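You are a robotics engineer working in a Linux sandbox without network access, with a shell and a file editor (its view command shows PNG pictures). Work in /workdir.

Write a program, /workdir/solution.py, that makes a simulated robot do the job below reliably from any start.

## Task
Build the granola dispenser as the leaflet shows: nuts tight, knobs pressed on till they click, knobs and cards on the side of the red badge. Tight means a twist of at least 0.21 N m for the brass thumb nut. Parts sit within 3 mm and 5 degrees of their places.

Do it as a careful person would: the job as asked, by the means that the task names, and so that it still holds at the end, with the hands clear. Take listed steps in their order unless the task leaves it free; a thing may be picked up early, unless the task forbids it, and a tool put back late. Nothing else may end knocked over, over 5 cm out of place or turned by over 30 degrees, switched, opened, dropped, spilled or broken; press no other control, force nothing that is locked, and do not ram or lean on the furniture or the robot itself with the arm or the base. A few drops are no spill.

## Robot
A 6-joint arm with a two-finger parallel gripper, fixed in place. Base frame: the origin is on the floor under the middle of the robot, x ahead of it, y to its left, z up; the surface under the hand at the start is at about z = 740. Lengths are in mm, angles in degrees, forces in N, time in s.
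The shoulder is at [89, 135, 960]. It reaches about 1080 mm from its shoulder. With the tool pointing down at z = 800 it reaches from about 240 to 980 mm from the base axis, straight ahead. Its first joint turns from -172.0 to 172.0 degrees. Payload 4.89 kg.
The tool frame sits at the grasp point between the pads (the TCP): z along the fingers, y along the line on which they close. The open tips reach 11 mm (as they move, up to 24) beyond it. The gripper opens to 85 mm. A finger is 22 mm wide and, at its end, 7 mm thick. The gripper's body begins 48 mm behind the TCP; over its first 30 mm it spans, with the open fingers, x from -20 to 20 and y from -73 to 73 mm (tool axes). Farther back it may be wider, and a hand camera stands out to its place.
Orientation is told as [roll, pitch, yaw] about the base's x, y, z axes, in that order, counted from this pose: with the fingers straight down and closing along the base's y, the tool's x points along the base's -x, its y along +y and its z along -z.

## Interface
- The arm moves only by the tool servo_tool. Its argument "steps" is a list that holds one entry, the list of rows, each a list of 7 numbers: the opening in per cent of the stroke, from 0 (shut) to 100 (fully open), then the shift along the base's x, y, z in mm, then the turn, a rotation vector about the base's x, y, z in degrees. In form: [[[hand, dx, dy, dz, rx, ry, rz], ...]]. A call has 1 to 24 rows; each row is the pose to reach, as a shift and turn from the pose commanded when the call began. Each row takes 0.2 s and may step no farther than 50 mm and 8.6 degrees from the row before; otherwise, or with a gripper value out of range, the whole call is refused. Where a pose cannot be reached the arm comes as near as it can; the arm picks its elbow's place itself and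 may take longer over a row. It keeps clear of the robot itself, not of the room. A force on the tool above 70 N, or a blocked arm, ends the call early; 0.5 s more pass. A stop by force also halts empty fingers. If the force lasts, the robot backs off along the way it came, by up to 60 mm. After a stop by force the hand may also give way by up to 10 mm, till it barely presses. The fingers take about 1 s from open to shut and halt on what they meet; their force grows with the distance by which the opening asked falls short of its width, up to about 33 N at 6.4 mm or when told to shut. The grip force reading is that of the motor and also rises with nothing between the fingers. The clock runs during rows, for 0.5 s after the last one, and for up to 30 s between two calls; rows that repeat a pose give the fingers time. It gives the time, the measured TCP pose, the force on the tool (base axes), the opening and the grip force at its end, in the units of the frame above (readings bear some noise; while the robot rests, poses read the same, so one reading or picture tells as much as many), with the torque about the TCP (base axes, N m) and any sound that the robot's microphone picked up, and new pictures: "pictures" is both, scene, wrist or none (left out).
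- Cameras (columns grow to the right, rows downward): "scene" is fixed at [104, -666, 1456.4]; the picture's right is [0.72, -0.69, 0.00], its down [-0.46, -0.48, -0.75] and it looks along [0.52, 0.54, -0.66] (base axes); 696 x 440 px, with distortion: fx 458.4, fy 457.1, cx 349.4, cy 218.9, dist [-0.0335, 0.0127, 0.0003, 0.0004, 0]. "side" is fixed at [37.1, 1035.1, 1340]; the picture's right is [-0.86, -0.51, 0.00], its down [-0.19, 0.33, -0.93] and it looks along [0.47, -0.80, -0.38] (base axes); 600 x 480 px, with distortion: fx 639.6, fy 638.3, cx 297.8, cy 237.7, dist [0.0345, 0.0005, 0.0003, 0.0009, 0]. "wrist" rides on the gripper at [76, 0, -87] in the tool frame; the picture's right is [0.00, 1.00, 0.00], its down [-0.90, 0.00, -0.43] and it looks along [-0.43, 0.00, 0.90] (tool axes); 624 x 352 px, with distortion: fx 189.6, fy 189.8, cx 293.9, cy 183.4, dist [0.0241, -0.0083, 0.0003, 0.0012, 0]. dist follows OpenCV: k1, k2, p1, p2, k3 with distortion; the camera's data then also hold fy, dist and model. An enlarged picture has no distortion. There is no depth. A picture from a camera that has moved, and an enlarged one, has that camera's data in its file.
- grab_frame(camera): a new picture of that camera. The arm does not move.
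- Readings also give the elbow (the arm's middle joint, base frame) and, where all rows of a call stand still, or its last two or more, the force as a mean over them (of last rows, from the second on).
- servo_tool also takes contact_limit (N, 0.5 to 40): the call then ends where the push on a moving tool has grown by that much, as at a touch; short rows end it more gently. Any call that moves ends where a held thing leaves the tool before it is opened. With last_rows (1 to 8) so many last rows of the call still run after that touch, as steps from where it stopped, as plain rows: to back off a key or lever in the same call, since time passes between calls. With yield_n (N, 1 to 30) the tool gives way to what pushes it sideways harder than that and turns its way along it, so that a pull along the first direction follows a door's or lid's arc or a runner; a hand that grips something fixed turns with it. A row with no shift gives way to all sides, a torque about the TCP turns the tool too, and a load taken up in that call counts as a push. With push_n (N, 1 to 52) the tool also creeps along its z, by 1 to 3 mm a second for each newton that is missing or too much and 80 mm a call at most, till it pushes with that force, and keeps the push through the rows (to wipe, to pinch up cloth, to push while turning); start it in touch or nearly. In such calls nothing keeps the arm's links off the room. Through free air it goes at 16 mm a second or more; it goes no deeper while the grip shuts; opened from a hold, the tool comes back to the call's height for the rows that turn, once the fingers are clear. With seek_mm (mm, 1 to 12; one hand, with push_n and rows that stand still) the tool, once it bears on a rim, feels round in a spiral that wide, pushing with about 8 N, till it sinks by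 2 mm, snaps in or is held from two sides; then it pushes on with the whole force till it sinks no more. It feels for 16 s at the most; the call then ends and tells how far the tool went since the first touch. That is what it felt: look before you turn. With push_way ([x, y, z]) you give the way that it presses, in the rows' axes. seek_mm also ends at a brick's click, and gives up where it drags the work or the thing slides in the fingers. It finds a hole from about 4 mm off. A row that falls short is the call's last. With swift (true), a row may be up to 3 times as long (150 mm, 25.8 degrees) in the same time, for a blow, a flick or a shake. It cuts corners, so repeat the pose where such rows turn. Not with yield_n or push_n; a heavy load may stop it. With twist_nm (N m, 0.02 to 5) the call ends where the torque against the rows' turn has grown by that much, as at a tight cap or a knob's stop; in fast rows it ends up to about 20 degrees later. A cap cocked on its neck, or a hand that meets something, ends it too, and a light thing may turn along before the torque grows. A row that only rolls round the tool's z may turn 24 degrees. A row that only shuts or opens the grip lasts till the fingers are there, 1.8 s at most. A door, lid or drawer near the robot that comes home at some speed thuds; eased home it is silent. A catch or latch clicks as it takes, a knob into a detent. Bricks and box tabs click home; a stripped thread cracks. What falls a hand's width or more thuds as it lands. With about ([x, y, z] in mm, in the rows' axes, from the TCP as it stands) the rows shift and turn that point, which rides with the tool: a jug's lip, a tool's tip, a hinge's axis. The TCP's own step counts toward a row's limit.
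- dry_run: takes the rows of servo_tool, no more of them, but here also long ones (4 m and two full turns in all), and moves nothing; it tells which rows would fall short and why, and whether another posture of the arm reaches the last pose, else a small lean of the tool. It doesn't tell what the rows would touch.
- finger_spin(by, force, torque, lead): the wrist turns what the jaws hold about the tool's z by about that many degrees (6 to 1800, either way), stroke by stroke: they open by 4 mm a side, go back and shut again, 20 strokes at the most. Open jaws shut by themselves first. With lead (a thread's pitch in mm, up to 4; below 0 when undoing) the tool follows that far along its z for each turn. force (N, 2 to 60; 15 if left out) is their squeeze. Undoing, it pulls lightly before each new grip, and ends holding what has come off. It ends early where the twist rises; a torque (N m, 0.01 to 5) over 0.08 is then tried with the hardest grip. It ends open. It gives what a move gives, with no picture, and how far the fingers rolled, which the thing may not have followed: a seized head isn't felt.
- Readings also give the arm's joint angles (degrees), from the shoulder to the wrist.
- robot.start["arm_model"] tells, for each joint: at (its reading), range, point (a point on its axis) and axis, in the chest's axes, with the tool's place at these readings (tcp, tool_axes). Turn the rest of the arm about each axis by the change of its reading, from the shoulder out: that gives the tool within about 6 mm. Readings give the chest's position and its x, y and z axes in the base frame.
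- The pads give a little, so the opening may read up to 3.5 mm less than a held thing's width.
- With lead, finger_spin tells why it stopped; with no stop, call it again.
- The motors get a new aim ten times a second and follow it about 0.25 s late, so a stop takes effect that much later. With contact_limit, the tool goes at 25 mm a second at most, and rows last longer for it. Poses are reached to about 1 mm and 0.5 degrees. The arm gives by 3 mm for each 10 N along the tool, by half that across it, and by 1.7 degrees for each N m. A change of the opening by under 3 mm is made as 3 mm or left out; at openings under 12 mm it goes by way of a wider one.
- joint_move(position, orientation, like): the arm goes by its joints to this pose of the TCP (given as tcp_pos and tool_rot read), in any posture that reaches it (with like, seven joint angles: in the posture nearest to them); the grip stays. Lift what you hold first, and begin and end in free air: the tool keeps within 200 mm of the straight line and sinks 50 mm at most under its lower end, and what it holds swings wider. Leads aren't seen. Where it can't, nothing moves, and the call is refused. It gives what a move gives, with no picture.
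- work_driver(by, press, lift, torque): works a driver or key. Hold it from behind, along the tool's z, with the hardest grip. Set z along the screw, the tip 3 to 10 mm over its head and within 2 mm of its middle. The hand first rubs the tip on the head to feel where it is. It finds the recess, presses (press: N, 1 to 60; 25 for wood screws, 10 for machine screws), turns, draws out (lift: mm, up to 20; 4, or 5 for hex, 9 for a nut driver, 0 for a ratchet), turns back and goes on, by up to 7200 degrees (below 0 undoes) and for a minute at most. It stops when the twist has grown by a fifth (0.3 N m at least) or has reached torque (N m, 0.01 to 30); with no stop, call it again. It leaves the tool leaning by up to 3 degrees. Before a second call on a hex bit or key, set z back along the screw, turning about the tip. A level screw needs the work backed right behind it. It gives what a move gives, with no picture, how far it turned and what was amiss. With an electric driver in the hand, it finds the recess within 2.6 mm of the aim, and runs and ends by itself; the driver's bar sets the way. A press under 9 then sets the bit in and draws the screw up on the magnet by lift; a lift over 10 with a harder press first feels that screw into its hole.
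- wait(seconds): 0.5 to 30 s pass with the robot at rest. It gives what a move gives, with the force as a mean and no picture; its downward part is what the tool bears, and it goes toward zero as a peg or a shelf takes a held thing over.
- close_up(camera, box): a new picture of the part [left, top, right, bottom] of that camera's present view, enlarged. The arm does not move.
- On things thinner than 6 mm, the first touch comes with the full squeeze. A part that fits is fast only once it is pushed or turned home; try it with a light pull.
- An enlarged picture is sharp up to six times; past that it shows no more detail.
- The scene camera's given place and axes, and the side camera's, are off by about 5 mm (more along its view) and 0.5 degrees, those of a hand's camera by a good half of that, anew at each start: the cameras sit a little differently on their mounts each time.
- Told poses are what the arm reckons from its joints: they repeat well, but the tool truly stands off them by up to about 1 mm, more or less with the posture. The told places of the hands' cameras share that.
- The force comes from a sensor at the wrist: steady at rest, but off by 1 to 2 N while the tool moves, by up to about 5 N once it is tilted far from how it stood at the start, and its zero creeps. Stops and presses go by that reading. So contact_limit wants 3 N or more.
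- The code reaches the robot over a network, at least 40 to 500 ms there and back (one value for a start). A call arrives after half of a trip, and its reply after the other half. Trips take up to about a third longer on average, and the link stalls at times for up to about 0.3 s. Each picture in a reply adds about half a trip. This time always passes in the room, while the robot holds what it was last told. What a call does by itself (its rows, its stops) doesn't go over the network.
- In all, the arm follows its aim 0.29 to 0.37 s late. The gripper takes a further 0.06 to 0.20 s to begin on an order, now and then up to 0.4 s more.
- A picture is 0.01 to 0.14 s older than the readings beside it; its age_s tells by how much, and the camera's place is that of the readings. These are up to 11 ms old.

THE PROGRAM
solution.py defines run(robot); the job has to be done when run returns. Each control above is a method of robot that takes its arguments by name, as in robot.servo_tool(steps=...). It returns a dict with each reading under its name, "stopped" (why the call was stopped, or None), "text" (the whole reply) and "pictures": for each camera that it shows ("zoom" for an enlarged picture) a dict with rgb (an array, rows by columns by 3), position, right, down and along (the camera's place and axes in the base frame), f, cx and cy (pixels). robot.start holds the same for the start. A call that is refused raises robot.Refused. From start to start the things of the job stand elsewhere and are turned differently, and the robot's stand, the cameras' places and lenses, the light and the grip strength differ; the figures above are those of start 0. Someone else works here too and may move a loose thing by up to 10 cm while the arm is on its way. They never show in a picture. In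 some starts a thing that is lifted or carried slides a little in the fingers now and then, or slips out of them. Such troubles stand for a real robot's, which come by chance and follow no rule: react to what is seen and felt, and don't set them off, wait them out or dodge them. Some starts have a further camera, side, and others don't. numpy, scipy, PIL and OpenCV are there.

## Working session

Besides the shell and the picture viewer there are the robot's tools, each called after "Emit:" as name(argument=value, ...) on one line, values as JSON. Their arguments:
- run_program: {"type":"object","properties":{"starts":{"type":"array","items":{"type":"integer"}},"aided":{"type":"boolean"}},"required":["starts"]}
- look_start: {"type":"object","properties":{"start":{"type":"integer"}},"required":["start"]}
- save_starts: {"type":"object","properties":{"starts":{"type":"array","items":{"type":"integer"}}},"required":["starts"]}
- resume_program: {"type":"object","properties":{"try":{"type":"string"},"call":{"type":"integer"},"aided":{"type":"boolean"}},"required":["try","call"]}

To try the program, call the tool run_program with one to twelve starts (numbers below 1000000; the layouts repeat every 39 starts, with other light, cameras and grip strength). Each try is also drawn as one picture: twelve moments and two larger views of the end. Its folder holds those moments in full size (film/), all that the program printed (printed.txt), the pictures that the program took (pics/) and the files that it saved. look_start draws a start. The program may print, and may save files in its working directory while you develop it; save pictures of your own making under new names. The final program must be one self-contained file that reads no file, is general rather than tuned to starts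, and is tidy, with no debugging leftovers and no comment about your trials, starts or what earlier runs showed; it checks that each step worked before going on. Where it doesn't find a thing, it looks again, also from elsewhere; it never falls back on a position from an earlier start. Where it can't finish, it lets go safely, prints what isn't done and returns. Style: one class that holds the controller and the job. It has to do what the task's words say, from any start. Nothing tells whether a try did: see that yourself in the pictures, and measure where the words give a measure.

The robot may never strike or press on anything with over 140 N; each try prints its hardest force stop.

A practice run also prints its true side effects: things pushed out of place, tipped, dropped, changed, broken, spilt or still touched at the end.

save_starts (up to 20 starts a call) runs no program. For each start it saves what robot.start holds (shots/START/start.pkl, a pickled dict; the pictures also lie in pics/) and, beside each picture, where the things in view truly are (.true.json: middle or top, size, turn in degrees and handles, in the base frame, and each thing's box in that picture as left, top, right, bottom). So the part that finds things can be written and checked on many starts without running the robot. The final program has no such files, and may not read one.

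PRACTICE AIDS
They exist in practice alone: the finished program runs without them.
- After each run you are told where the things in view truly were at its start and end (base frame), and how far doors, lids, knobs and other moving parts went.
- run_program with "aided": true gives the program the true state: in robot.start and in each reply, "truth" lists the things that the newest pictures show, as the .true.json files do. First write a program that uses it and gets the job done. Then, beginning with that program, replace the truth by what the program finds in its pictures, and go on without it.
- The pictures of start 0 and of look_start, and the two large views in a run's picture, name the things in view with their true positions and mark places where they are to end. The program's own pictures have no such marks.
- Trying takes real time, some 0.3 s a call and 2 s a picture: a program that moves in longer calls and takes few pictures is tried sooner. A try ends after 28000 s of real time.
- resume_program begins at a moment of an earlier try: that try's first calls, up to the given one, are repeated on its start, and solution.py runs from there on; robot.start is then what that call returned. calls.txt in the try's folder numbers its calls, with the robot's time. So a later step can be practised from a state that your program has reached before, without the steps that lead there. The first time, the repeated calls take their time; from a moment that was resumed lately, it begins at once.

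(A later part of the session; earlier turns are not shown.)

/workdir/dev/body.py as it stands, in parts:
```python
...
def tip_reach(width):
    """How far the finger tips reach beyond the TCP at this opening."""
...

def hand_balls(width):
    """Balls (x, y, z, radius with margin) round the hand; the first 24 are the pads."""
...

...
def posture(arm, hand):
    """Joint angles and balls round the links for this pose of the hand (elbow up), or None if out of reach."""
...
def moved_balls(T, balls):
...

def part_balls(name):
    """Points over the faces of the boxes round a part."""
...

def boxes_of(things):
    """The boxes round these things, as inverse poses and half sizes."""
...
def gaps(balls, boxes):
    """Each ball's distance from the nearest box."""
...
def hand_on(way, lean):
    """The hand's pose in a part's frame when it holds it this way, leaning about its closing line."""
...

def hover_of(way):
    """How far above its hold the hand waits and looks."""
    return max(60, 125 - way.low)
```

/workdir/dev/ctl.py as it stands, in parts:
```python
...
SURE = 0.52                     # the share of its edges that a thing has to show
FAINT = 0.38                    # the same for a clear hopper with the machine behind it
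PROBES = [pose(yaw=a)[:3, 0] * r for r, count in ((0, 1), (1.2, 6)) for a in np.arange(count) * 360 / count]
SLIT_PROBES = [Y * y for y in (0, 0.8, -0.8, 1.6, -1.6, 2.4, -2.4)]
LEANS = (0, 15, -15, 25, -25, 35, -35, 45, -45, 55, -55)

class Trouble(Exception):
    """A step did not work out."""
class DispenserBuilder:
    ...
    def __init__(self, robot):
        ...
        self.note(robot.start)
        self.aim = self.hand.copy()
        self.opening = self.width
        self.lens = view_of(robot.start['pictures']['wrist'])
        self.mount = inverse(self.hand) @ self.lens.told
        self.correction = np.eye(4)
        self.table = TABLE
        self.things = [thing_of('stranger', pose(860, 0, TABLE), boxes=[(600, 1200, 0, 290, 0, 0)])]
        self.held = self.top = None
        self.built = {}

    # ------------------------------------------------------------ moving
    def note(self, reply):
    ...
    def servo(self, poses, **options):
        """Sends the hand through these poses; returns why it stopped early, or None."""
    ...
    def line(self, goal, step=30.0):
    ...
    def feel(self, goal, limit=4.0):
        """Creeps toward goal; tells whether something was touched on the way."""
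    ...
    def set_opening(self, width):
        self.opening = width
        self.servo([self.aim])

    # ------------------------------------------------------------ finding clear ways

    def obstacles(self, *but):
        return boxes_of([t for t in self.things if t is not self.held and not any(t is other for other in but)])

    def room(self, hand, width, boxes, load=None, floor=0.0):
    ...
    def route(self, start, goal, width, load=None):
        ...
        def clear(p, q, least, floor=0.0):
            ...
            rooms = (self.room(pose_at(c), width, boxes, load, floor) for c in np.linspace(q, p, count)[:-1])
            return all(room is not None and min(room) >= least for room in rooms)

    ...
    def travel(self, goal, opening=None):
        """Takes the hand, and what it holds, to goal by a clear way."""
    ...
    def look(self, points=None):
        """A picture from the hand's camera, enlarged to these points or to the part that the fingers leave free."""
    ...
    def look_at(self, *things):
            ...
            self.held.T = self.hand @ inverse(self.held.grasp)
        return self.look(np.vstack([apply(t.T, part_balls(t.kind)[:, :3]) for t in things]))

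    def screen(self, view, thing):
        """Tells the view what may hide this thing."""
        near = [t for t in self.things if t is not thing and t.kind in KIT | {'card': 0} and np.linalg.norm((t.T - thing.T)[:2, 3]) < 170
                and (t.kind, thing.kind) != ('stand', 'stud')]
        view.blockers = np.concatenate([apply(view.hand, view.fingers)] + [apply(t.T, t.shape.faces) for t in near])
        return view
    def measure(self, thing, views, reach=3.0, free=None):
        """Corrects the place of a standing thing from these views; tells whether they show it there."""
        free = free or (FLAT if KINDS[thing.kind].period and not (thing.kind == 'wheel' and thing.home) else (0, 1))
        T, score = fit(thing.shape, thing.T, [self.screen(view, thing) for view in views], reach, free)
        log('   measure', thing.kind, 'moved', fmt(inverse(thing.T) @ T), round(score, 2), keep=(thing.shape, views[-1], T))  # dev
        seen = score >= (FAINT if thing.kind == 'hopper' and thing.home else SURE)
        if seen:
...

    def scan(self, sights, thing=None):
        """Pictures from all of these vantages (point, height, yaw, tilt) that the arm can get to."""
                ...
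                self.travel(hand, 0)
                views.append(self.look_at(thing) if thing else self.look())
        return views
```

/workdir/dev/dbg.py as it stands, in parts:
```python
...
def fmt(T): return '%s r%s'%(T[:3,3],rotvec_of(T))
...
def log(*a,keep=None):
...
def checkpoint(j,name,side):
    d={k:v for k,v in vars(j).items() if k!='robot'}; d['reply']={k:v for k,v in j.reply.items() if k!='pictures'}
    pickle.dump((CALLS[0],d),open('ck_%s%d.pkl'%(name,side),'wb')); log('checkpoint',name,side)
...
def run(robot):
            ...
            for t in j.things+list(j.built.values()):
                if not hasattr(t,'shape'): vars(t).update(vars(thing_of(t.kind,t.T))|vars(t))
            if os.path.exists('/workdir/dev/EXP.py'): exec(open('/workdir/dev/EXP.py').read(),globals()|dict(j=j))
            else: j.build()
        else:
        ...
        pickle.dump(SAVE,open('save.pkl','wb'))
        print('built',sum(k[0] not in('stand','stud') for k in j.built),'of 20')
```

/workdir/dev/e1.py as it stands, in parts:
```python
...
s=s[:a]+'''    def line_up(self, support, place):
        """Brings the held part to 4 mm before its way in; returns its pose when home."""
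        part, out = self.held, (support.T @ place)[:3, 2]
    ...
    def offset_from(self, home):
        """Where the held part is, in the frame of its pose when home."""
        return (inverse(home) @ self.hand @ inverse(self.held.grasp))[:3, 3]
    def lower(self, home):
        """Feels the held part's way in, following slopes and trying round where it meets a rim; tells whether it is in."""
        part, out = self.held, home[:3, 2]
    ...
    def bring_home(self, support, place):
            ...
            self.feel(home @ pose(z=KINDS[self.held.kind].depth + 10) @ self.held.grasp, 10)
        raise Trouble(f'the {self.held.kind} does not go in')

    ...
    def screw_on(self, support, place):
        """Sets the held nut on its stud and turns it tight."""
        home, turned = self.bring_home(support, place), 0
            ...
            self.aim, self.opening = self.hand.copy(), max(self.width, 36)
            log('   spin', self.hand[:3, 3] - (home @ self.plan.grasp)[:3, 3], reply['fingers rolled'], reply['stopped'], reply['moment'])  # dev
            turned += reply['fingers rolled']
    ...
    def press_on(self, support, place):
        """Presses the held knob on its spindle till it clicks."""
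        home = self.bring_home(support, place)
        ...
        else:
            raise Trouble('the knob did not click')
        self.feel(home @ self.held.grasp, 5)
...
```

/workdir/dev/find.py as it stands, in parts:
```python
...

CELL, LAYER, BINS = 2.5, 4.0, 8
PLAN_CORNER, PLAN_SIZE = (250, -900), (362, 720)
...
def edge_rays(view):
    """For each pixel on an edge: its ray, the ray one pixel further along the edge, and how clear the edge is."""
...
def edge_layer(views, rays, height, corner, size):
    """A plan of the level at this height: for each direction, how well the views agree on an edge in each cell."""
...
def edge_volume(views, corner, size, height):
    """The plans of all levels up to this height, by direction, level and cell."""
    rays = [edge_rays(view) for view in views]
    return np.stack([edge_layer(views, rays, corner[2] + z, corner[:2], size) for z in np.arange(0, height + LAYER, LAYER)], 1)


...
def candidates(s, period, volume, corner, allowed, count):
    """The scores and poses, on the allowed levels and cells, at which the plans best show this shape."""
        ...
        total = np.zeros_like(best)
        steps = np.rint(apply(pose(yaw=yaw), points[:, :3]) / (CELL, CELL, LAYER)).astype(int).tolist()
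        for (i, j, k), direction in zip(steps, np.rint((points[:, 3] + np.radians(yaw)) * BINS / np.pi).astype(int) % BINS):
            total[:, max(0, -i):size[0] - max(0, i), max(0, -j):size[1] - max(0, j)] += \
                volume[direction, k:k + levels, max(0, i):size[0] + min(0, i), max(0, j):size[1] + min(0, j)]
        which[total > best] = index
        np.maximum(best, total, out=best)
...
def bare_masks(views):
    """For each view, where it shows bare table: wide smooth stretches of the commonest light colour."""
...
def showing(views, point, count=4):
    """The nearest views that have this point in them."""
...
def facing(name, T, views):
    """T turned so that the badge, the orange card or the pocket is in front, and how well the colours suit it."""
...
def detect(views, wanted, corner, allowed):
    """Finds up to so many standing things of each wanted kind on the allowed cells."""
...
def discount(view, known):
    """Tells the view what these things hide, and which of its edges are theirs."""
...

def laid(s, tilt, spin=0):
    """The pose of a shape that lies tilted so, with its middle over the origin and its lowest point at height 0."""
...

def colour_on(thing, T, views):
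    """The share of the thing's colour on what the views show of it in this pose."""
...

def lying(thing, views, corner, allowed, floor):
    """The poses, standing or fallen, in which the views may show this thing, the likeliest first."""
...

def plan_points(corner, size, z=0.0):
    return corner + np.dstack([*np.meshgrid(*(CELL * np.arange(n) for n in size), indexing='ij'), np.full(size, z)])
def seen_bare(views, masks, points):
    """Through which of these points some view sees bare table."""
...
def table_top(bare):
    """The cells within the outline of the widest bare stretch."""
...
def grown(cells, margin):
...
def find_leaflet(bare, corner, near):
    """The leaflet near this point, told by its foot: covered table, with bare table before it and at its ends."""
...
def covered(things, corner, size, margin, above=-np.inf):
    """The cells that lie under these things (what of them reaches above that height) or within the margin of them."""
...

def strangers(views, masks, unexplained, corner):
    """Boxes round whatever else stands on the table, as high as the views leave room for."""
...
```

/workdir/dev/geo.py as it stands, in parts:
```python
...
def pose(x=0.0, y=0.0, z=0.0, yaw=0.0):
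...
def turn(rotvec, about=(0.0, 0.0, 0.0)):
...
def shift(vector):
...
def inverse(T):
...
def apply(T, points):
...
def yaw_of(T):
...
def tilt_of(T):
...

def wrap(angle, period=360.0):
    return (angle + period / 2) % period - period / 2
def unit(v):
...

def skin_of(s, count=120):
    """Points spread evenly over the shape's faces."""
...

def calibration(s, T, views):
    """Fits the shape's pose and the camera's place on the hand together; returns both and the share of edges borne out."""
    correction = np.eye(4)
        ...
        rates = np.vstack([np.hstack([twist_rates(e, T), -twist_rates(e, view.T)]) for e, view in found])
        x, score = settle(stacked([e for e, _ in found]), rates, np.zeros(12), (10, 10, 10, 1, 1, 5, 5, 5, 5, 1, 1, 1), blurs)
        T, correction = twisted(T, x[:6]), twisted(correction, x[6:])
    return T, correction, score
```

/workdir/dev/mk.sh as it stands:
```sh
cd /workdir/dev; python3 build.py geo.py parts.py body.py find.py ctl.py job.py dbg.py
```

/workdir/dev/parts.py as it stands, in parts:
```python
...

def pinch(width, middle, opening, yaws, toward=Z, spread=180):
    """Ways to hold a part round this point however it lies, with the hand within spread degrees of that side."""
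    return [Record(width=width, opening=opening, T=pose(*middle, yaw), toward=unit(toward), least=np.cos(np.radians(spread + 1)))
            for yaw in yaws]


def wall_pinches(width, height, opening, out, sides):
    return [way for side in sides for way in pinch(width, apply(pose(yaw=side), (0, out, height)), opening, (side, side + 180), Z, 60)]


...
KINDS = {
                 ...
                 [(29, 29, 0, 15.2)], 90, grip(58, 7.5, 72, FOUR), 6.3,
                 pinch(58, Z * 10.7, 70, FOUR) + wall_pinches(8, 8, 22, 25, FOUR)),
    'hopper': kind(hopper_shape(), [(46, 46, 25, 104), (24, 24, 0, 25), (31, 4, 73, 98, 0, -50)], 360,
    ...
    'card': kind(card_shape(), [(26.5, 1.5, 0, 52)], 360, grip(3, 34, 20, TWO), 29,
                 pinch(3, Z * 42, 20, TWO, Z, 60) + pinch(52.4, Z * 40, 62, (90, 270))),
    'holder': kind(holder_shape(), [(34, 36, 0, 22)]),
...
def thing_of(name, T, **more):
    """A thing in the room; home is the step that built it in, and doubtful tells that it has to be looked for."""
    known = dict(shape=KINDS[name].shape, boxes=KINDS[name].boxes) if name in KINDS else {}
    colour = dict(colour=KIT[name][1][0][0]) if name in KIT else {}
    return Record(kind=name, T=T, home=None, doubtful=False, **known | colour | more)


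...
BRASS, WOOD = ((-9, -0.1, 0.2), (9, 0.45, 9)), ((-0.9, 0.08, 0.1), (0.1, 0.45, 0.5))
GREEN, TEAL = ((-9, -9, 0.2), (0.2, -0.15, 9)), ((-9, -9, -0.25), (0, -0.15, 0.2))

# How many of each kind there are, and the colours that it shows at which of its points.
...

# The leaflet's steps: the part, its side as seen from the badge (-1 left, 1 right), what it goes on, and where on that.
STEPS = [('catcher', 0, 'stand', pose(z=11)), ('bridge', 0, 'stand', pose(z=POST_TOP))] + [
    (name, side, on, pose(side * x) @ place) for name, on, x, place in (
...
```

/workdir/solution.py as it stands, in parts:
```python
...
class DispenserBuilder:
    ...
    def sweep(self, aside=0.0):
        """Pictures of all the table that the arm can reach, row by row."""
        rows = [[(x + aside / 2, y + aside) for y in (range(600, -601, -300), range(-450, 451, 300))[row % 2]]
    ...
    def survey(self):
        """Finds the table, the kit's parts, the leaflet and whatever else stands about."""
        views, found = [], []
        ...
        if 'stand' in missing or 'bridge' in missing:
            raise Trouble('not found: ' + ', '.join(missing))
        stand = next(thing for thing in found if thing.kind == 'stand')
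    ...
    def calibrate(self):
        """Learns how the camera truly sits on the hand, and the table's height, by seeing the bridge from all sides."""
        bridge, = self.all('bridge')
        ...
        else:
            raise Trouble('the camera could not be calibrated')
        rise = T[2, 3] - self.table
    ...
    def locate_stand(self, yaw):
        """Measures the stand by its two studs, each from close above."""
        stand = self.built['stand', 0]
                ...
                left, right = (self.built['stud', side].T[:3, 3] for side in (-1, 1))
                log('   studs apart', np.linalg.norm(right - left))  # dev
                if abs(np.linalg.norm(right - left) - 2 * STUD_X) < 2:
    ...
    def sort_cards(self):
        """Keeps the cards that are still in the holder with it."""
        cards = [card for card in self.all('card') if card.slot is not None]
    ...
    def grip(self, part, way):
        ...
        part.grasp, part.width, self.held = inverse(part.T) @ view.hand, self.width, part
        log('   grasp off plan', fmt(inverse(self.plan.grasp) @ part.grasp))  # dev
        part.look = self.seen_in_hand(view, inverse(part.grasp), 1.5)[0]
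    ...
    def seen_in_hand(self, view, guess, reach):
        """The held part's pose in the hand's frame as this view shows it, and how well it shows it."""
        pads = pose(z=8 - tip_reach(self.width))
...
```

View /tmp/a.png

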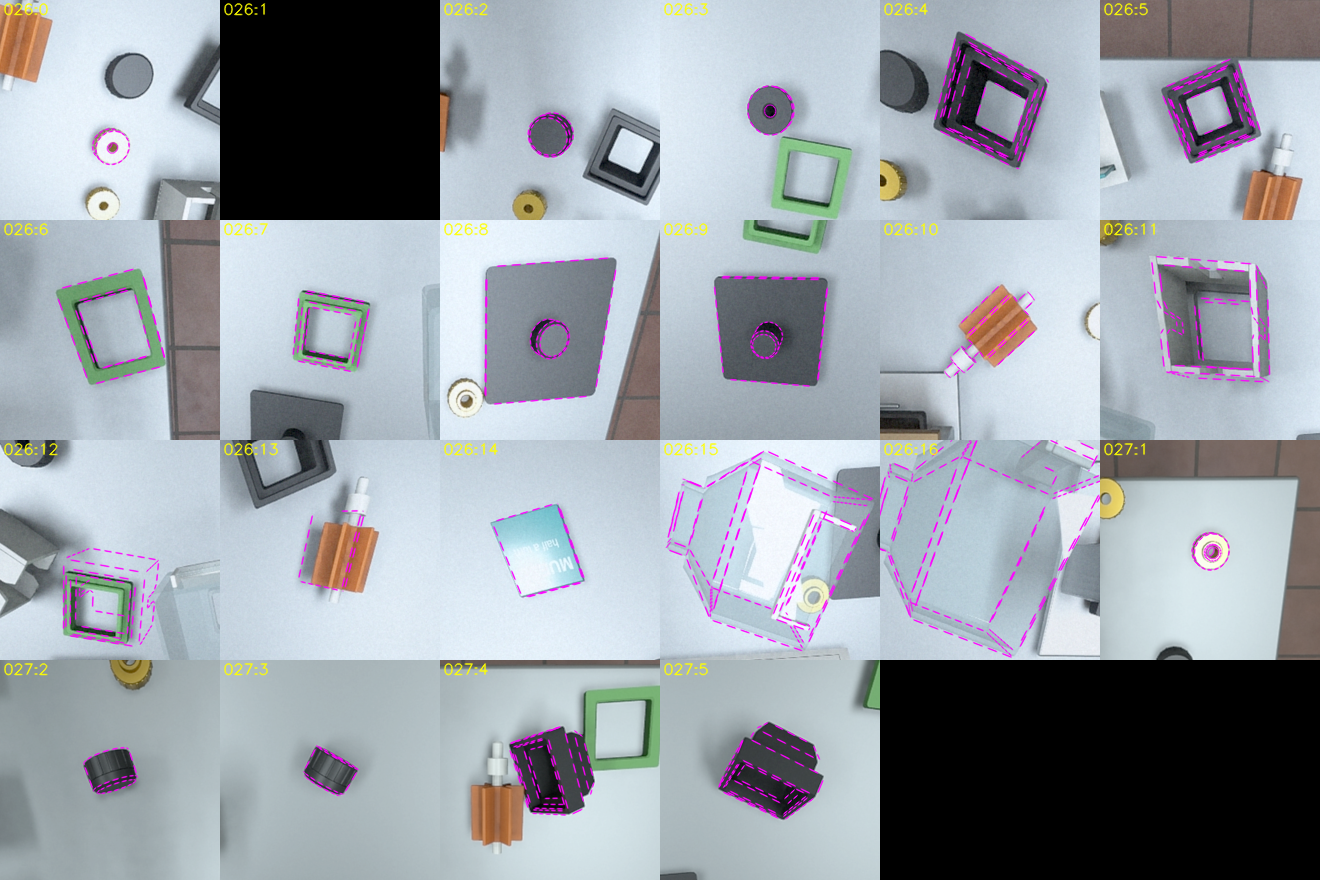

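```bash
cd /workdir/dev && cat > t10.py <<'E'
import pickle,glob
from find import *; from mont import mont
D=pickle.load(open(glob.glob('/workdir/runs/026*/drops.pkl')[0],'rb'))
ims=[]
def crop(v,p,r=70):
    u=project(v,p); s=r*v.f[0]/np.linalg.norm(v.T[:3,3]-p)
    M=np.array([[2*s/220,0,u[0]-s],[0,2*s/220,u[1]-s]]); return cv2.warpAffine(v.rgb,M,(220,220),flags=cv2.WARP_INVERSE_MAP|cv2.INTER_CUBIC)
for i in (13,):
    d=D[i]; h=[t for t in d.things if t.kind=='holder'][0]; print(h.T[:3,3],yaw_of(h.T))
    ims+=[crop(v,apply(h.T,Z*30),60) for v in d.views]
d=D[14]; ims+=[crop(v,np.array([*(d.slip[:2,3]+(12,-243)),d.table]),50) for v in d.views[2:]]
d=D[12]; ims+=[crop(v,np.array([*(d.slip[:2,3]+(150,-70)),d.table]),130) for v in d.views]
d=D[11]; ims+=[crop(v,np.array([*(d.slip[:2,3]),d.table+30]),60) for v in d.views[:2]]
mont(ims,6)
E
python3 t10.py
```

```text
[ 569.2988328  -447.73699548  739.93959286] -74.45491711411823
```

View /tmp/a.png

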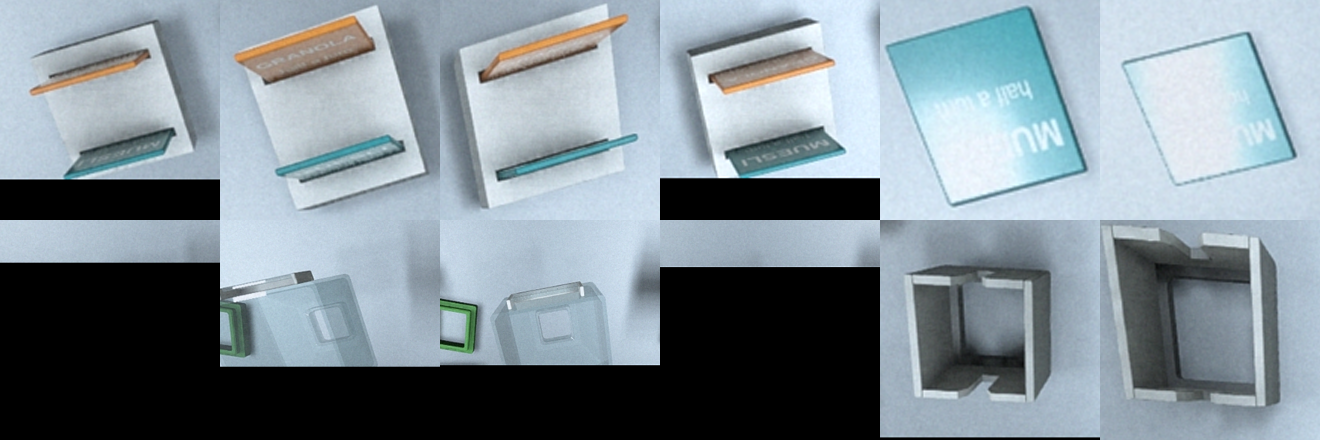

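```bash
cd /workdir/dev && echo 024_start10/ck_nut-1.pkl > RESUME && ls /workdir/runs | tail -12 && cat > EXP.py <<'E'
holder,=j.all('holder')
for card,width in zip(j.all('card'),(0,)):
    way=Record(width=52.4,low=36,opening=64,T=pose(yaw=90),cost=0)
    g=min((hand_on(Record(**vars(way)|dict(T=pose(yaw=a))),0) for a in (90,270)),key=lambda g:abs(yaw_of(card.T@g)))
    j.travel(shift(Z*90)@card.T@g,64); j.sighted(card,7); j.line(shift(Z*30)@card.T@g); j.sighted(card,2.5); j.line(shift(Z*30)@card.T@g)
    j.feel(card.T@g); j.set_opening(width); print(j.reply['text'][-400:]); j.look_at(card)
    j.feel(shift(Z*8)@j.aim); j.robot.wait(seconds=5); j.feel(shift(-Z*8)@j.aim); print(j.width); j.set_opening(64); j.line(shift(Z*80)@j.aim); j.look_at(card)
E
```

```text
023_start8
024_start1
024_start10
024_start12
024_start2
024_start5
024_start6
024_start7
024_start8
025_start10
026_start10
027_start5
```

Emit:
resume_program(try="024_start10", call=115)

```text
start 10: the program ran to its end; ended at 225 s after 14 calls; force stops 0; side effects: none; picture: runs/028_start10/film.png
truly, at the start (base frame, mm): crumb catcher middle [557.0, -86.0, 748.0], turned -89.0 degrees; wooden bridge middle [666.0, -112.0, 745.0], turned -84.0 degrees; dispenser chute middle [647.0, 234.0, 758.0], turned -25.0 degrees; wheel housing middle [754.0, 221.0, 770.0], turned 87.0 degrees; hopper seal middle [681.0, 346.0, 747.0], turned -167.0 degrees; clear hopper middle [842.0, 107.0, 792.0], turned -19.0 degrees; hopper lid middle [862.0, 313.0, 754.0], turned -180.0 degrees; paddle wheel middle [608.0, 69.0, 759.0], turned -104.0 degrees; orange granola card middle [548.0, -454.0, 771.0], turned -75.0 degrees; dispenser chute middle [566.0, -356.0, 758.0], turned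 11.0 degrees; wheel housing middle [713.0, -369.0, 770.0], turned -111.0 degrees; hopper seal middle [787.0, -477.0, 747.0], turned 81.0 degrees; clear hopper middle [828.0, -356.0, 792.0], turned -82.0 degrees; hopper lid middle [942.0, -514.0, 754.0], turned 83.0 degrees; paddle wheel middle [600.0, -284.0, 759.0], turned -90.0 degrees; teal muesli card middle [590.0, -442.0, 771.0], turned -75.0 degrees
truly, at the end (base frame, mm): crumb catcher middle [795.0, -100.0, 759.0], turned -90.0 degrees; wooden bridge middle [795.0, -100.0, 843.0], turned -90.0 degrees; dispenser chute middle [647.0, 234.0, 758.0], turned -25.0 degrees; wheel housing middle [754.0, 221.0, 770.0], turned 87.0 degrees; hopper seal middle [681.0, 346.0, 747.0], turned -167.0 degrees; clear hopper middle [842.0, 107.0, 792.0], turned -19.0 degrees; hopper lid middle [862.0, 313.0, 754.0], turned -180.0 degrees; paddle wheel middle [608.0, 69.0, 759.0], turned -104.0 degrees; orange granola card middle [548.0, -453.0, 771.0], turned -75.0 degrees; dispenser chute middle [566.0, -356.0, 758.0], turned 11.0 degrees; wheel housing middle [713.0, -369.0, 770.0], turned -111.0 degrees; hopper seal middle [787.0, -477.0, 747.0], turned 81.0 degrees; clear hopper middle [828.0, -356.0, 792.0], turned -82.0 degrees; hopper lid middle [942.0, -514.0, 754.0], turned 83.0 degrees; paddle wheel middle [600.0, -284.0, 759.0], turned -90.0 degrees; teal muesli card middle [590.0, -442.0, 771.0], turned -75.0 degrees
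, 801.9]
tool_rot: [0.2, 0.2, 15.9]
ft_force: [0.1, 0.3, -0.8]
mean force: [0.18, 0.3, -0.77]
moment: [-0.05, 0.04, 0.02]
width: 52.8
finger_force: 34.0
joint angles: [-54.4, 37.0, 0.0, 93.6, 130.3, 90.2, -70.3]
elbow: [215.1, -204.0, 1299.1]
joints allow a turn about the tool's z of: [240.0, -100.0]
chest position: [0.1, -0.2, 960.0]
chest axes: [[1.0, 0.0, 0.0], [0.0, 1.0, 0.0], [0.0, 0.0, 1.0]]
52.8
built 2 of 20
```

```bash
cd /workdir/dev && rm -f RESUME EXP.py && python3 - <<'E'
import glob,re,collections,numpy as np
H=collections.defaultdict(list);P=collections.defaultdict(list);S=collections.defaultdict(list);A=collections.defaultdict(list)
for f in glob.glob('/workdir/runs/024*/log.txt'):
    L=open(f).read().split('\n'); kind=None
    for i,l in enumerate(L):
        if 'STEP' in l: kind=l.split()[2]; got=False
        m=re.search(r'\] ([\d.]+) #',l)
        if 'grasp off' in l: got=True
        if m and 'in hand' in l: H[kind].append(float(m[1]))
        elif m and 'measure' in l and kind:
            k=l.split()[2]
            if i+1<len(L) and ('checkpoint' in L[i+1] or 'NOT SEEN' in L[i+1] or not L[i+1]): P[k].append(float(m[1]))
            elif got and k!=kind: S[k].append(float(m[1]))
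            else: A[k].append(float(m[1]))
for n,D in (('hand',H),('placed',P),('support',S),('pick',A)):
    print(n,'; '.join('%s %.2f/%.2f/%.2f'%(k,min(v),np.percentile(v,15),np.median(v)) for k,v in D.items()))
E
grep -h -B1 "lost it\|left the tool" /workdir/runs/024*/log.txt | cut -c1-160 | head -30; grep -h "spin" /workdir/runs/024_start2/log.txt | cut -c1-220 | head -5
```

```text
hand catcher 0.86/0.87/0.90; bridge 0.79/0.80/0.82; nut 0.81/0.83/0.86; chute 0.66/0.72/0.80; housing 0.75/0.76/0.78; wheel 0.54/0.60/0.69; knob 0.50/0.54/0.74; seal 0.84/0.85/0.89; hopper 0.61/0.62/0.67; card 0.67/0.68/0.72; lid 0.62/0.63/0.78
placed catcher 0.76/0.77/0.78; bridge 0.73/0.75/0.76; nut 0.77/0.81/0.81; chute 0.84/0.84/0.87; housing 0.71/0.74/0.76; wheel 0.66/0.66/0.69; knob 0.81/0.84/0.85; seal 0.83/0.84/0.89; hopper 0.52/0.54/0.56; card 0.82/0.84/0.85; lid 0.68/0.72/0.74
support stud 0.62/0.66/0.70; bridge 0.75/0.78/0.80; chute 0.59/0.63/0.69; housing 0.50/0.52/0.72; wheel 0.70/0.71/0.73; seal 0.60/0.65/0.71; hopper 0.43/0.47/0.49
pick catcher 0.72/0.88/0.90; bridge 0.76/0.81/0.83; nut 0.12/0.74/0.80; chute 0.71/0.77/0.83; housing 0.55/0.72/0.79; wheel 0.61/0.65/0.74; knob 0.82/0.85/0.88; seal 0.84/0.86/0.92; hopper 0.64/0.67/0.69; holder 0.65/0.67/0.83; card 0.77/0.79/0.81; lid 0.76/0.79/0.83
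 124    in hand [-0.09  0.01  0.32] r[0.   2.77 0.  ] 0.89 #21
 126    stop stopped in row 6: the held thing left the tool; the commanded pose is now the measured one [-0.4  0.5  0.1]
--
    raise Trouble('the arm was stopped: ' + stopped)
<run_path>.Trouble: the arm was stopped: stopped in row 6: the held thing left the tool; the commanded pose is now the measured one
--
 217    in hand [-0.29 -0.01  0.47] r[ 0.    0.03 -0.  ] 0.76 #53
 219    stop stopped in row 6: the held thing left the tool; the commanded pose is now the measured one [ 0.   1.3 -0.6]
--
    raise Trouble('the arm was stopped: ' + stopped)
<run_path>.Trouble: the arm was stopped: stopped in row 6: the held thing left the tool; the commanded pose is now the measured one
--
  76    in hand [-0.   -0.01  0.15] r[0.   0.26 0.  ] 0.92 #5
  77    stop stopped in row 6: the held thing left the tool; the commanded pose is now the measured one [-1.8 -0.3  4.3]
  79    lost it: width 0.0 was 58.0
--
 412    measure seal moved [0.6  0.22 0.  ] r[ 0.    0.   -0.02] 0.91 #113
 415    stop stopped in row 1: the held thing left the tool; the commanded pose is now the measured one [-0.4 -1.6 -1.4]
--
 175    in hand [-0.33  0.01  0.49] r[ 0.   -0.04  0.  ] 0.79 #37
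 178    stop stopped in row 13: the held thing left the tool; the commanded pose is now the measured one [-0.2  0.  -0.4] heard: thud
--
    raise Trouble('the arm was stopped: ' + stopped)
<run_path>.Trouble: the arm was stopped: stopped in row 13: the held thing left the tool; the commanded pose is now the measured one
--
 340    in hand [ 0.15  0.01 -0.3 ] r[ 0.    0.62 -0.  ] 0.74 #89
 342    stop stopped in row 6: the held thing left the tool; the commanded pose is now the measured one [-1.2  0.9 -0.2] heard: thud
 343    lost it: width 11.7 was 33.9
--
 202    in hand [-0.33  0.01  0.48] r[-0.    0.02 -0.  ] 0.8 #45
 159    spin [ 0.2  -0.42 -1.22] 240.0 None [0.12, -0.04, 0.01]
 161    spin [-0.2  -0.22 -3.42] 1000.0 None [0.1, -0.05, 0.0]
 163    spin [ 0.3  -0.22 -6.72] 980.0 None [0.16, -0.09, -0.01]
 165    spin [ 0.3  -0.02 -7.42] 0.0 the twist at the wrist rose to the torque asked for [0.1, -0.04, -0.01]
 187    spin [ 0.41 -0.25 -0.32] 240.0 None [0.17, -0.08, 0.0]
```

```bash
cd /workdir/dev && cat > e4.py <<'E'
from sub import sub
# ---- parts
sub('parts.py','''def pinch(width, middle, opening, yaws, toward=Z, spread=180):
    """Ways to hold a part round this point however it lies, with the hand within spread degrees of that side."""
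    return [Record(width=width, opening=opening, T=pose(*middle, yaw), toward=unit(toward), least=np.cos(np.radians(spread + 1)))
            for yaw in yaws]


def wall_pinches(width, height, opening, out, sides):
    return [way for side in sides for way in pinch(width, apply(pose(yaw=side), (0, out, height)), opening, (side, side + 180), Z, 60)]
''','''def pinch(width, middle, opening, yaws, toward=Z, spread=180, aside=7, cost=0.0):
    """Ways to hold a part round this point however it lies: with the hand within spread degrees of that side,
    and the point up to aside mm off the middle of the pads."""
    return [Record(width=width, opening=opening, T=pose(*middle, yaw), toward=unit(toward),
                   least=np.cos(np.radians(min(spread + 3, 180))), aside=aside, cost=cost) for yaw in yaws]


def wall_pinches(width, height, opening, out, sides, cost=0.0):
    return [way for side in sides
            for way in pinch(width, apply(pose(yaw=side), (0, out, height)), opening, (side, side + 180), Z, 60, cost=cost)]
''')
sub('parts.py',"wall_pinches(8, 8, 22, 25, FOUR)),","wall_pinches(8, 9, 20, 25, FOUR, 10)),")
sub('parts.py',"pinch(3, Z * 42, 20, TWO, Z, 60) + pinch(52.4, Z * 40, 62, (90, 270))),","pinch(3, Z * 42, 20, TWO, Z, 60) + pinch(52.4, Z * 42, 58, (90, 270), Z, 90, 11)),")
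sub('parts.py','''    """A thing in the room; home is the step that built it in, and doubtful tells that it has to be looked for."""
    known = dict(shape=KINDS[name].shape, boxes=KINDS[name].boxes) if name in KINDS else {}
    colour = dict(colour=KIT[name][1][0][0]) if name in KIT else {}
    return Record(kind=name, T=T, home=None, doubtful=False, **known | colour | more)
''','''    """A thing in the room. If it is doubtful it has to be looked for, first in its likely poses; a card in the holder has a slot."""
    known = dict(shape=KINDS[name].shape, boxes=KINDS[name].boxes) if name in KINDS else dict(shape=None)
    state = dict(colour=SKINS.get(name), built=False, doubtful=False, parked=False, likely=(), slot=None, side=0)
    return Record(kind=name, T=T, **known | state | more)
''')
sub('parts.py','''GREEN, TEAL = ((-9, -9, 0.2), (0.2, -0.15, 9)), ((-9, -9, -0.25), (0, -0.15, 0.2))
''','''GREEN, TEAL = ((-9, -9, 0.2), (0.2, -0.15, 9)), ((-9, -9, -0.25), (0.2, -0.15, 0.2))
GREY = (-1.4, -0.2, -0.2), (9, 0.2, 0.2)
''')
sub('parts.py','''
# The leaflet's steps''','''SKINS = {name: looks[0][0] for name, (_, looks) in KIT.items()} | dict(stand=GREY, housing=GREY, holder=GREY)

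# The leaflet's steps''')
# ---- body
sub('body.py','''

def hover_of(way):
    """How far above its hold the hand waits and looks."""
    return max(60, 125 - way.low)
''','''

def hold_of(part, way, grasp, come, cost):
    """A hold that the hand comes to from the direction come; near is how far from it the fingers are clear of the part."""
    pads = apply(part.T @ grasp, hand_balls(way.width)[:24, :3])
    near = (apply(part.T, part_balls(part.kind)[:, :3]) @ come).max() - (pads @ come).min() + 8
    return Record(way=way, grasp=grasp, come=come, near=near, cost=way.cost + cost,
                  hover=max(60, 125 - way.low) if hasattr(way, 'low') else near + 50)


def standing_holds(part, leans):
    """The holds on a standing part, the first of these leans being the best."""
    return [hold_of(part, way, hand_on(way, lean), Z, 0.4 * abs(abs(lean) - abs(leans[0])))
            for lean in leans for way in KINDS[part.kind].grips]


def lying_holds(part):
    """The holds on a part however it lies; the fingers close along a more or less level line."""
    holds = []
    for way in KINDS[part.kind].pinches:
        x, y, z = (part.T @ way.T)[2, :3]
        for lean, inset, aside in itertools.product(range(-60, 61, 15), (10, 4, 0.5), (0, -way.aside, way.aside)):
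            grasp = way.T @ turn(Y * (np.degrees(np.arctan2(x, z)) + lean)) @ pose(aside, 0, tip_reach(way.width) - inset)
            if abs(y) < 0.5 and grasp[:3, 2] @ way.toward >= way.least:
                cost = 25 * abs(y) + abs(lean) / 10 + (10 - inset) / 2 + abs(aside) / 3
                holds.append(hold_of(part, way, grasp, (part.T @ grasp)[:3, 2], cost))
    return holds


def seats(part, home, grasp):
    """The poses that are as good as home for the part when it is held so, each with a cost."""
    if part.kind == 'knob':
        upright = max(range(0, 360, 2), key=lambda yaw: (home @ pose(yaw=yaw) @ grasp)[2, 2])
        return [(home @ pose(yaw=upright + yaw), 0) for yaw in (0, 20, -20, 40, -40)]
    period = 180 if part.kind == 'card' and part.slot is None else KINDS[part.kind].period or 30
    return [(home @ pose(yaw=yaw), 0) for yaw in range(0, 360, period)]


def parkings(part, places, hold):
    """The poses in which this hold can set the part down on these places, the most upright first, each with a cost."""
    for tilt in sorted(range(-150, 181, 30), key=abs):
        lie = laid(KINDS[part.kind].shape, tilt, -90 - yaw_of(hold.way.T))
        hand = lie @ hold.grasp
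        if hand[2, 2] > 0.45 and apply(hand, hand_balls(hold.way.width)[:24, :3])[:, 2].min() > 0.6:
            for (rank, place), yaw in itertools.product(enumerate(places), range(0, 360, 45)):
                yield pose(*place, yaw) @ lie, abs(tilt) / 2 + rank


def in_place(part, home):
    """Whether the part is in that pose, or in one that is as good."""
    off, period = inverse(home) @ part.T, KINDS[part.kind].period
    turned = abs(wrap(yaw_of(off), 180 if part.kind == 'card' else period)) if period else 0
    return np.linalg.norm(middle_of(part.shape, off) - middle_of(part.shape)) < 2.5 and max(tilt_of(off), turned) < 3.5
''')
sub('body.py','''def part_balls(name):''','''@functools.cache
def part_balls(name):''')
sub('body.py','''def hand_balls(width):''','''@functools.lru_cache(16)
def hand_balls(width):''')
s=open('find.py').read(); a=s.index('def laid('); b=s.index('def colour_on(')
laid=s[a:b]; open('find.py','w').write(s[:a]+s[b:])
sub('geo.py','def skin_of(',laid+'def skin_of(')
# ---- find
sub('find.py','CELL, LAYER, BINS = 2.5, 4.0, 8','CELL, LAYER, BINS, RIM = 2.5, 4, 8, 60')
sub('find.py','''    """The plans of all levels up to this height, by direction, level and cell."""
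    rays = [edge_rays(view) for view in views]
    return np.stack([edge_layer(views, rays, corner[2] + z, corner[:2], size) for z in np.arange(0, height + LAYER, LAYER)], 1)
''','''    """The plans of all levels up to this height, with a rim round them, by direction, level and cell."""
    rays = [edge_rays(view) for view in views]
    return np.stack([edge_layer(views, rays, corner[2] + z, corner[:2] - RIM * CELL, np.add(size, 2 * RIM))
                     for z in np.arange(0, height + LAYER, LAYER)], 1)
''')
sub('find.py','''        steps = np.rint(apply(pose(yaw=yaw), points[:, :3]) / (CELL, CELL, LAYER)).astype(int).tolist()
        for (i, j, k), direction in zip(steps, np.rint((points[:, 3] + np.radians(yaw)) * BINS / np.pi).astype(int) % BINS):
            total[:, max(0, -i):size[0] - max(0, i), max(0, j):size[1] - max(0, j)] += \\
'''.replace('max(0, j):size[1] - max(0, j)','max(0, -j):size[1] - max(0, j)')+'''                volume[direction, k:k + levels, max(0, i):size[0] + min(0, i), max(0, j):size[1] + min(0, j)]
''','''        steps = np.rint(apply(pose(yaw=yaw), points[:, :3]) / (CELL, CELL, LAYER)).astype(int) + (RIM, RIM, 0)
        for (i, j, k), direction in zip(steps.tolist(), np.rint((points[:, 3] + np.radians(yaw)) * BINS / np.pi).astype(int) % BINS):
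            total += volume[direction, k:k + levels, i:i + size[0], j:j + size[1]]
''')
s=open('find.py').read(); a=s.index('def lying('); b=s.index('def plan_points(')
open('find.py','w').write(s[:a]+'''def lying(thing, views, corner, allowed, floor, hunches=()):
    """The poses, standing or fallen, in which the views may show this thing, the likeliest first."""
    form, period, options, found = thing.shape, KINDS[thing.kind].period, [], []
    lies = [(laid(form, tilt, spin), 360 if tilt % 180 else min(period, 90))
            for tilt in (range(0, 181, 15) if KINDS[thing.kind].pinches else (0,)) for spin in range(0, period or 1, 90)]
    height = max(corners_of(form, lie)[:, 2].max() for lie, _ in lies) + LAYER * len(allowed)
    volume = edge_volume(views, corner, allowed.shape[1:], height)
    for lie, turns in lies:
        options += [(score + 0.1 * (lie[2, 2] > 0.99), T @ lie)
                    for score, T in candidates(placed(form, lie), turns, volume, corner, allowed, 4)]
    for T in [*hunches] + [T for _, T in sorted(options, key=lambda option: -option[0])]:
        seeing = showing(views, middle_of(form, T))
        if len(found) < 24 and seeing and colour_on(thing, T, seeing) > 0.12:
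            T, share = fit_lying(form, fit_lying(form, T, seeing, 4, FLAT, 5)[0], seeing, 3, range(6), 5)
            colour, sunk = colour_on(thing, T, seeing), max(0, floor - 1.5 - corners_of(form, T)[:, 2].min())
            found.append(Record(T=T, share=share, colour=colour, merit=proof(form, T, seeing) * min(1, 2 * colour) / (1 + sunk / 4)))
    return sorted(found, key=lambda option: -option.merit)


def print_amount(T, views):
    """How much print the views show where a card in this pose has its headline."""
    x, z = np.meshgrid(np.arange(-21, 21, 0.6), np.arange(34, 47, 0.6))
    patches = [sample(view.tone, project(view, apply(T, np.dstack([x, 0 * x + 1.4 * np.sign((view.T - T)[:3, 3] @ T[:3, 1]), z]))))
               for view in views]
    return sum(abs(patch - cv2.blur(patch, (7, 7))).mean() for patch in patches)


def right_way_up(name, T, views, floor):
    """Of the poses that have the same outline as T, the true or the most upright one; exact if it stands on the floor."""
    if name == 'card':
        T = max((T @ turn(Y * a, Z * 26) for a in FOUR), key=lambda T: print_amount(T, views) - print_amount(T @ turn(Y * 180, Z * 26), views))
    if name == 'wheel':
        T = max((T @ turn(Y * a, Z * AXLE_HEIGHT) for a in range(360)), key=lambda T: T[2, 2])
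    if name == 'bridge':
        T = max((T @ turn(X * a, Z * 5) for a in TWO), key=lambda T: T[2, 2])
    if tilt_of(T) < 5 and abs(T[2, 3] - floor) < 2.5:
        T = pose(*T[:2, 3], floor, yaw_of(T))
    return facing(name, T, views)[0] if name in KIT and tilt_of(T) < 12 else T


'''+s[b:])
# ---- ctl
sub('ctl.py','''        self.held = self.top = None
        self.built = {}
''','''        self.held = self.top = self.plan = None
        self.built, self.blocked = {}, []
        self.rest = self.hand.copy()
''')
sub('ctl.py','''                self.aim = self.hand.copy()
                return reply['stopped']
''','''                self.aim = self.hand.copy()
                if self.held and 'left the tool' in reply['stopped']:
                    self.note(self.robot.wait(seconds=0.5))
                    self.keep_hold(self.look_at(self.held))
                return reply['stopped']
''')
sub('ctl.py','''        self.opening = width
        self.servo([self.aim])
''','''        self.opening = width
        if self.servo([self.aim]):
            self.servo([self.aim])
''')
sub('ctl.py','''        return boxes_of([t for t in self.things if t is not self.held and not any(t is other for other in but)])
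''','''        return boxes_of(self.others(self.held, *but))
''')
sub('ctl.py','''    def obstacles(self, *but):''','''    def others(self, *but):
        """The things whose places are known, but for these."""
        return [t for t in self.things if not t.doubtful and not any(t is other for other in but)]

    def obstacles(self, *but):''')
sub('ctl.py','''            return all(room is not None and min(room) >= least for room in rooms)''','''            return least == -np.inf or all(room is not None and min(room) >= least for room in rooms)''')
sub('ctl.py','''        near = [t for t in self.things if t is not thing and t.kind in KIT | {'card': 0} and np.linalg.norm((t.T - thing.T)[:2, 3]) < 170
                and (t.kind, thing.kind) != ('stand', 'stud')]
''','''        near = [t for t in self.others(thing) if t.shape and apart(t.T, thing.T) < 170 and (t.kind, thing.kind) != ('stand', 'stud')]
''')
sub('ctl.py','''        """Corrects the place of a standing thing from these views; tells whether they show it there."""
        free = free or (FLAT if KINDS[thing.kind].period and not (thing.kind == 'wheel' and thing.home) else (0, 1))
        T, score = fit(thing.shape, thing.T, [self.screen(view, thing) for view in views], reach, free)
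''','''        """Corrects the place of a thing from these views; tells whether they show it there."""
        views, fallen = [self.screen(view, thing) for view in views], tilt_of(thing.T) > UPRIGHT and not thing.built
        turns = fallen or KINDS[thing.kind].period and not (thing.kind == 'wheel' and thing.built)
        T, score = (fit_lying if fallen else fit)(thing.shape, thing.T, views, reach, free or (FLAT if turns else (0, 1)))
''')
sub('ctl.py','''(FAINT if thing.kind == 'hopper' and thing.home else SURE)''','''(FAINT if fallen or thing.kind == 'hopper' and thing.built else SURE)''')
sub('ctl.py','''# the same for a clear hopper with the machine behind it
''','''# the same for a fallen thing, or a clear hopper with the machine behind it
UPRIGHT = 10.0                  # a part that is tilted by more than this has fallen over
''')
sub('ctl.py','''    def scan(self, sights, thing=None):''','''    def scan(self, sights, points=None):''')
sub('ctl.py','''                views.append(self.look_at(thing) if thing else self.look())''','''                views.append(self.look(points))''')
sub('ctl.py','''        return self.look(np.vstack([apply(t.T, part_balls(t.kind)[:, :3]) for t in things]))''','''        return self.look(np.vstack([points_of(thing) for thing in things]))''')
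sub('body.py','''def boxes_of(things):''','''def points_of(thing):
    return apply(thing.T, part_balls(thing.kind)[:, :3])


def boxes_of(things):''')
sub('body.py','(apply(part.T, part_balls(part.kind)[:, :3]) @ come)','(points_of(part) @ come)')
sub('geo.py','''def wrap(''','''def apart(A, B):
    """How far two poses lie apart on the plan."""
    return np.linalg.norm((A - B)[:2, 3])


def wrap(''')
E
python3 e4.py && cat > job.py <<'E'
    # ------------------------------------------------------------ finding the kit

    @property
    def corner(self):
        return np.array([*PLAN_CORNER, self.table])

    def all(self, name):
        return [thing for thing in self.things if thing.kind == name]

    def sweep(self, aside=0.0):
        """Pictures of all the table that the arm can reach, row by row."""
        rows = [[(x + aside / 2, y + aside) for y in (range(600, -601, -300), range(-450, 451, 300))[row % 2]]
                for row, x in enumerate(range(340, 1000, 160))]
        return self.scan([(np.array([*point, self.table]), 450) for point in sum(rows, [])])

    def survey(self):
        """Finds the table, the kit's parts, the leaflet and whatever else stands about."""
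        views = []
        for aside in (0, 110):
            views += self.sweep(aside)
            masks = bare_masks(views)
            bare = seen_bare(views, masks, plan_points(self.corner, PLAN_SIZE))
            self.top = table_top(bare)
            found = detect(views, {name: count for name, (count, _) in KIT.items()}, self.corner, grown(self.top, 15))
            missing = [name for name, (count, _) in KIT.items() for _ in range(count - sum(t.kind == name for t in found))]
            if not missing:
                break
        if 'stand' in missing or 'bridge' in missing:
            raise Trouble('not found: ' + ', '.join(missing))
        stand = next(thing for thing in found if thing.kind == 'stand')
        found += find_leaflet(bare | covered(found, self.corner, PLAN_SIZE, 4), self.corner, stand.T[:3, 3])
        found += strangers(views, masks, self.top & ~bare & ~covered(found, self.corner, PLAN_SIZE, 18), self.corner)
        found += [thing_of(name, stand.T, doubtful=True) for name in missing]
        self.things = found + [thing_of('card', stand.T, slot=slot, side=side, colour=colour)
                               for slot, side, colour in zip(SLOTS, (-1, 1), (ORANGE, TEAL))]
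        self.sort_cards()
        log('found', [(t.kind, *t.T[:2, 3].round(), round(yaw_of(t.T))) for t in found], missing)  # dev
        return views

    def calibrate(self):
        """Learns how the camera truly sits on the hand, and the table's height, by seeing the bridge from all sides."""
        bridge, = self.all('bridge')
        sights = [(0, 0, 380), (0, 30, 270), (0, -25, 270), (90, 0, 270), (170, 0, 270), (0, 0, 250), (-90, 0, 270)]
        views = self.scan([(bridge.T[:3, 3], height, yaw, tilt) for yaw, tilt, height in sights], points_of(bridge))
        if len(views) < 5 or min(fit(bridge.shape, bridge.T, [view], 9)[1] for view in views) < FAINT:
            return False
        T, correction = calibration(bridge.shape, bridge.T, views)
        log('calibration', fmt(T), fmt(correction), np.array([fit(bridge.shape, T, [view], 1.0)[1] for view in views]))  # dev
        if min(fit(bridge.shape, T, [view], 1.0)[1] for view in views) < SURE:
            return False
        for thing in self.things:
            thing.T = pose(z=T[2, 3] - self.table) @ thing.T
        self.correction, self.table, bridge.T = correction, T[2, 3], pose(*T[:3, 3], yaw_of(T))
        return True

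    def prepare(self):
        """Finds everything, calibrates the camera and corrects the places that were found before that."""
        for _ in range(3):
            views = self.survey()
            if self.calibrate():
                break
        else:
            raise Trouble('the camera could not be calibrated')
        for view in views:
            view.T = view.told @ self.correction
        for thing in self.others():
            if thing.kind in KIT and thing.kind != 'bridge':
                T, score = fit(thing.shape, thing.T, showing(views, thing.T[:3, 3]), 8, FLAT if KINDS[thing.kind].period else (0, 1))
                thing.T = T if score > 0.3 else thing.T
        self.sort_cards()
        self.built['stand', 0], = self.all('stand')

    def locate_stand(self, yaw):
        """Measures the stand by its two studs, each from close above."""
        stand = self.built['stand', 0]
        studs = [thing_of('stud', stand.T @ pose(side * STUD_X)) for side in (-1, 1)]
        seen = all(self.measure(stud, self.scan([(apply(stud.T, Z * STUD_TOP), 140, yaw)], points_of(stud)), 4) for stud in studs)
        left, right = (stud.T[:3, 3] for stud in studs)
        log('   studs apart', np.linalg.norm(right - left))  # dev
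        if not seen or abs(np.linalg.norm(right - left) - 2 * STUD_X) > 2:
            stand.doubtful = True
            raise Trouble('the stand is not where it was')
        stand.T = pose(*(left + right) / 2, np.degrees(np.arctan2(*(right - left)[1::-1])))
        self.built['stud', -1], self.built['stud', 1] = studs

    def sort_cards(self):
        """Keeps the cards that are still in the holder with it."""
        holder, = self.all('holder')
        cards = [card for card in self.all('card') if card.slot is not None]
        holder.shape = holder_shape([card.slot for card in cards])
        for card in cards:
            card.T = holder.T @ card.slot

    # ------------------------------------------------------------ finding what has been moved or has fallen

    def sightings(self, thing, views, centre, radius, levels, hunches=()):
        """Where the views may show the thing within radius of centre, its lowest point so high above the table."""
        low, high = (np.clip((centre[:2] + side * radius - PLAN_CORNER) / CELL, 0, PLAN_SIZE).astype(int) for side in (-1, 1))
        corner, known = self.corner + (*CELL * low, levels[0]), [t for t in self.others(thing) if t.shape]
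        table = grown(self.top, 15)[low[0]:high[0], low[1]:high[1]]
        if not table.size or not views:
            return []
        allowed = np.array([table & (level < 8 or covered(self.others(thing), corner, table.shape, 30, self.table + level - 12))
                            for level in levels])
        allowed = allowed[:max(1, allowed.any((1, 2)).sum())]
        found, distinct = lying(thing, [discount(view, known) for view in views], corner, allowed, self.table, hunches), []
        for option in found:
            if all(np.linalg.norm(middle_of(thing.shape, option.T) - middle_of(thing.shape, other.T)) > 25 for other in distinct):
                distinct.append(option)
        for o in distinct[:3]: log('   sighting', thing.kind, radius, levels, middle_of(thing.shape, o.T), 'tilt %.0f share %.2f colour %.2f merit %.1f' % (tilt_of(o.T), o.share, o.colour, o.merit))  # dev
        return distinct

    def guesses(self, thing, views):
        """Where a lost thing may be: where it was going or coming from, near by, on something else, or anywhere."""
        last = thing.T
        yield from (T for T in thing.likely if apart(T, last) < 70)
        for radius, levels in ((280, range(0, 16, LAYER)), (130, range(16, 290, LAYER)), (2000, range(0, 4, LAYER))):
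            options = self.sightings(thing, views if radius < 2000 else self.sweep(), last[:3, 3], radius, levels)
            yield from (option.T for option in options[:3] if option.merit > 2)

    def confirm(self, thing, guess):
        """Looks closely at a guess from several sides; tells whether the thing is there and notes how it lies."""
        middle, size = middle_of(thing.shape, guess), np.linalg.norm(np.ptp(corners_of(thing.shape), axis=0)) / 2
        level = max(0, int(corners_of(thing.shape, guess)[:, 2].min() - self.table) - 8)
        views = self.scan([(middle, 170 + size, yaw, tilt) for yaw, tilt in ((90, 22), (0, 0), (0, 28), (-90, 22))],
                          middle + (size + 25) * np.vstack([np.eye(3), -np.eye(3)]))
        options = self.sightings(thing, views, middle, 30, range(level, level + 28, LAYER), [guess])
        if options: log('   confirm', thing.kind, len(views), fmt(options[0].T), keep=(thing.shape, views[len(views) // 2], options[0].T))  # dev
        if not options or options[0].share < (FAINT if thing.kind == 'hopper' else 0.48) or options[0].colour < 0.25 or options[0].merit < 4:
            return False
        thing.T, thing.doubtful = right_way_up(thing.kind, options[0].T, views, self.table), False
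        self.things = [t for t in self.things if t.kind != 'stranger' or apart(t.T, thing.T) > 30]
        if thing.kind == 'card' and in_place(thing, self.all('holder')[0].T @ SLOTS[thing.side > 0]):
            thing.slot = SLOTS[thing.side > 0]
        self.sort_cards()
        return True

    def look_for(self, thing):
        """Finds a thing that isn't where it was thought to be, and any loose neighbours that have moved as well."""
        log('look for', thing.kind, fmt(thing.T))  # dev
        last = np.array([*thing.T[:2, 3], self.table])
        views = self.scan([(last + (x, y * way, 0), 380) for x, way in ((-140, 1), (0, -1), (140, 1)) for y in (-90, 90)])
        moved = []
        for other in self.others():
            seeing = showing(views, other.T[:3, 3])
            if other.kind in KIT and other.kind != 'stand' and not other.built and len(seeing) > 1 and apart(other.T, thing.T) < 220:
                score = fit_lying(other.shape, other.T, [self.screen(view, other) for view in seeing])[1]
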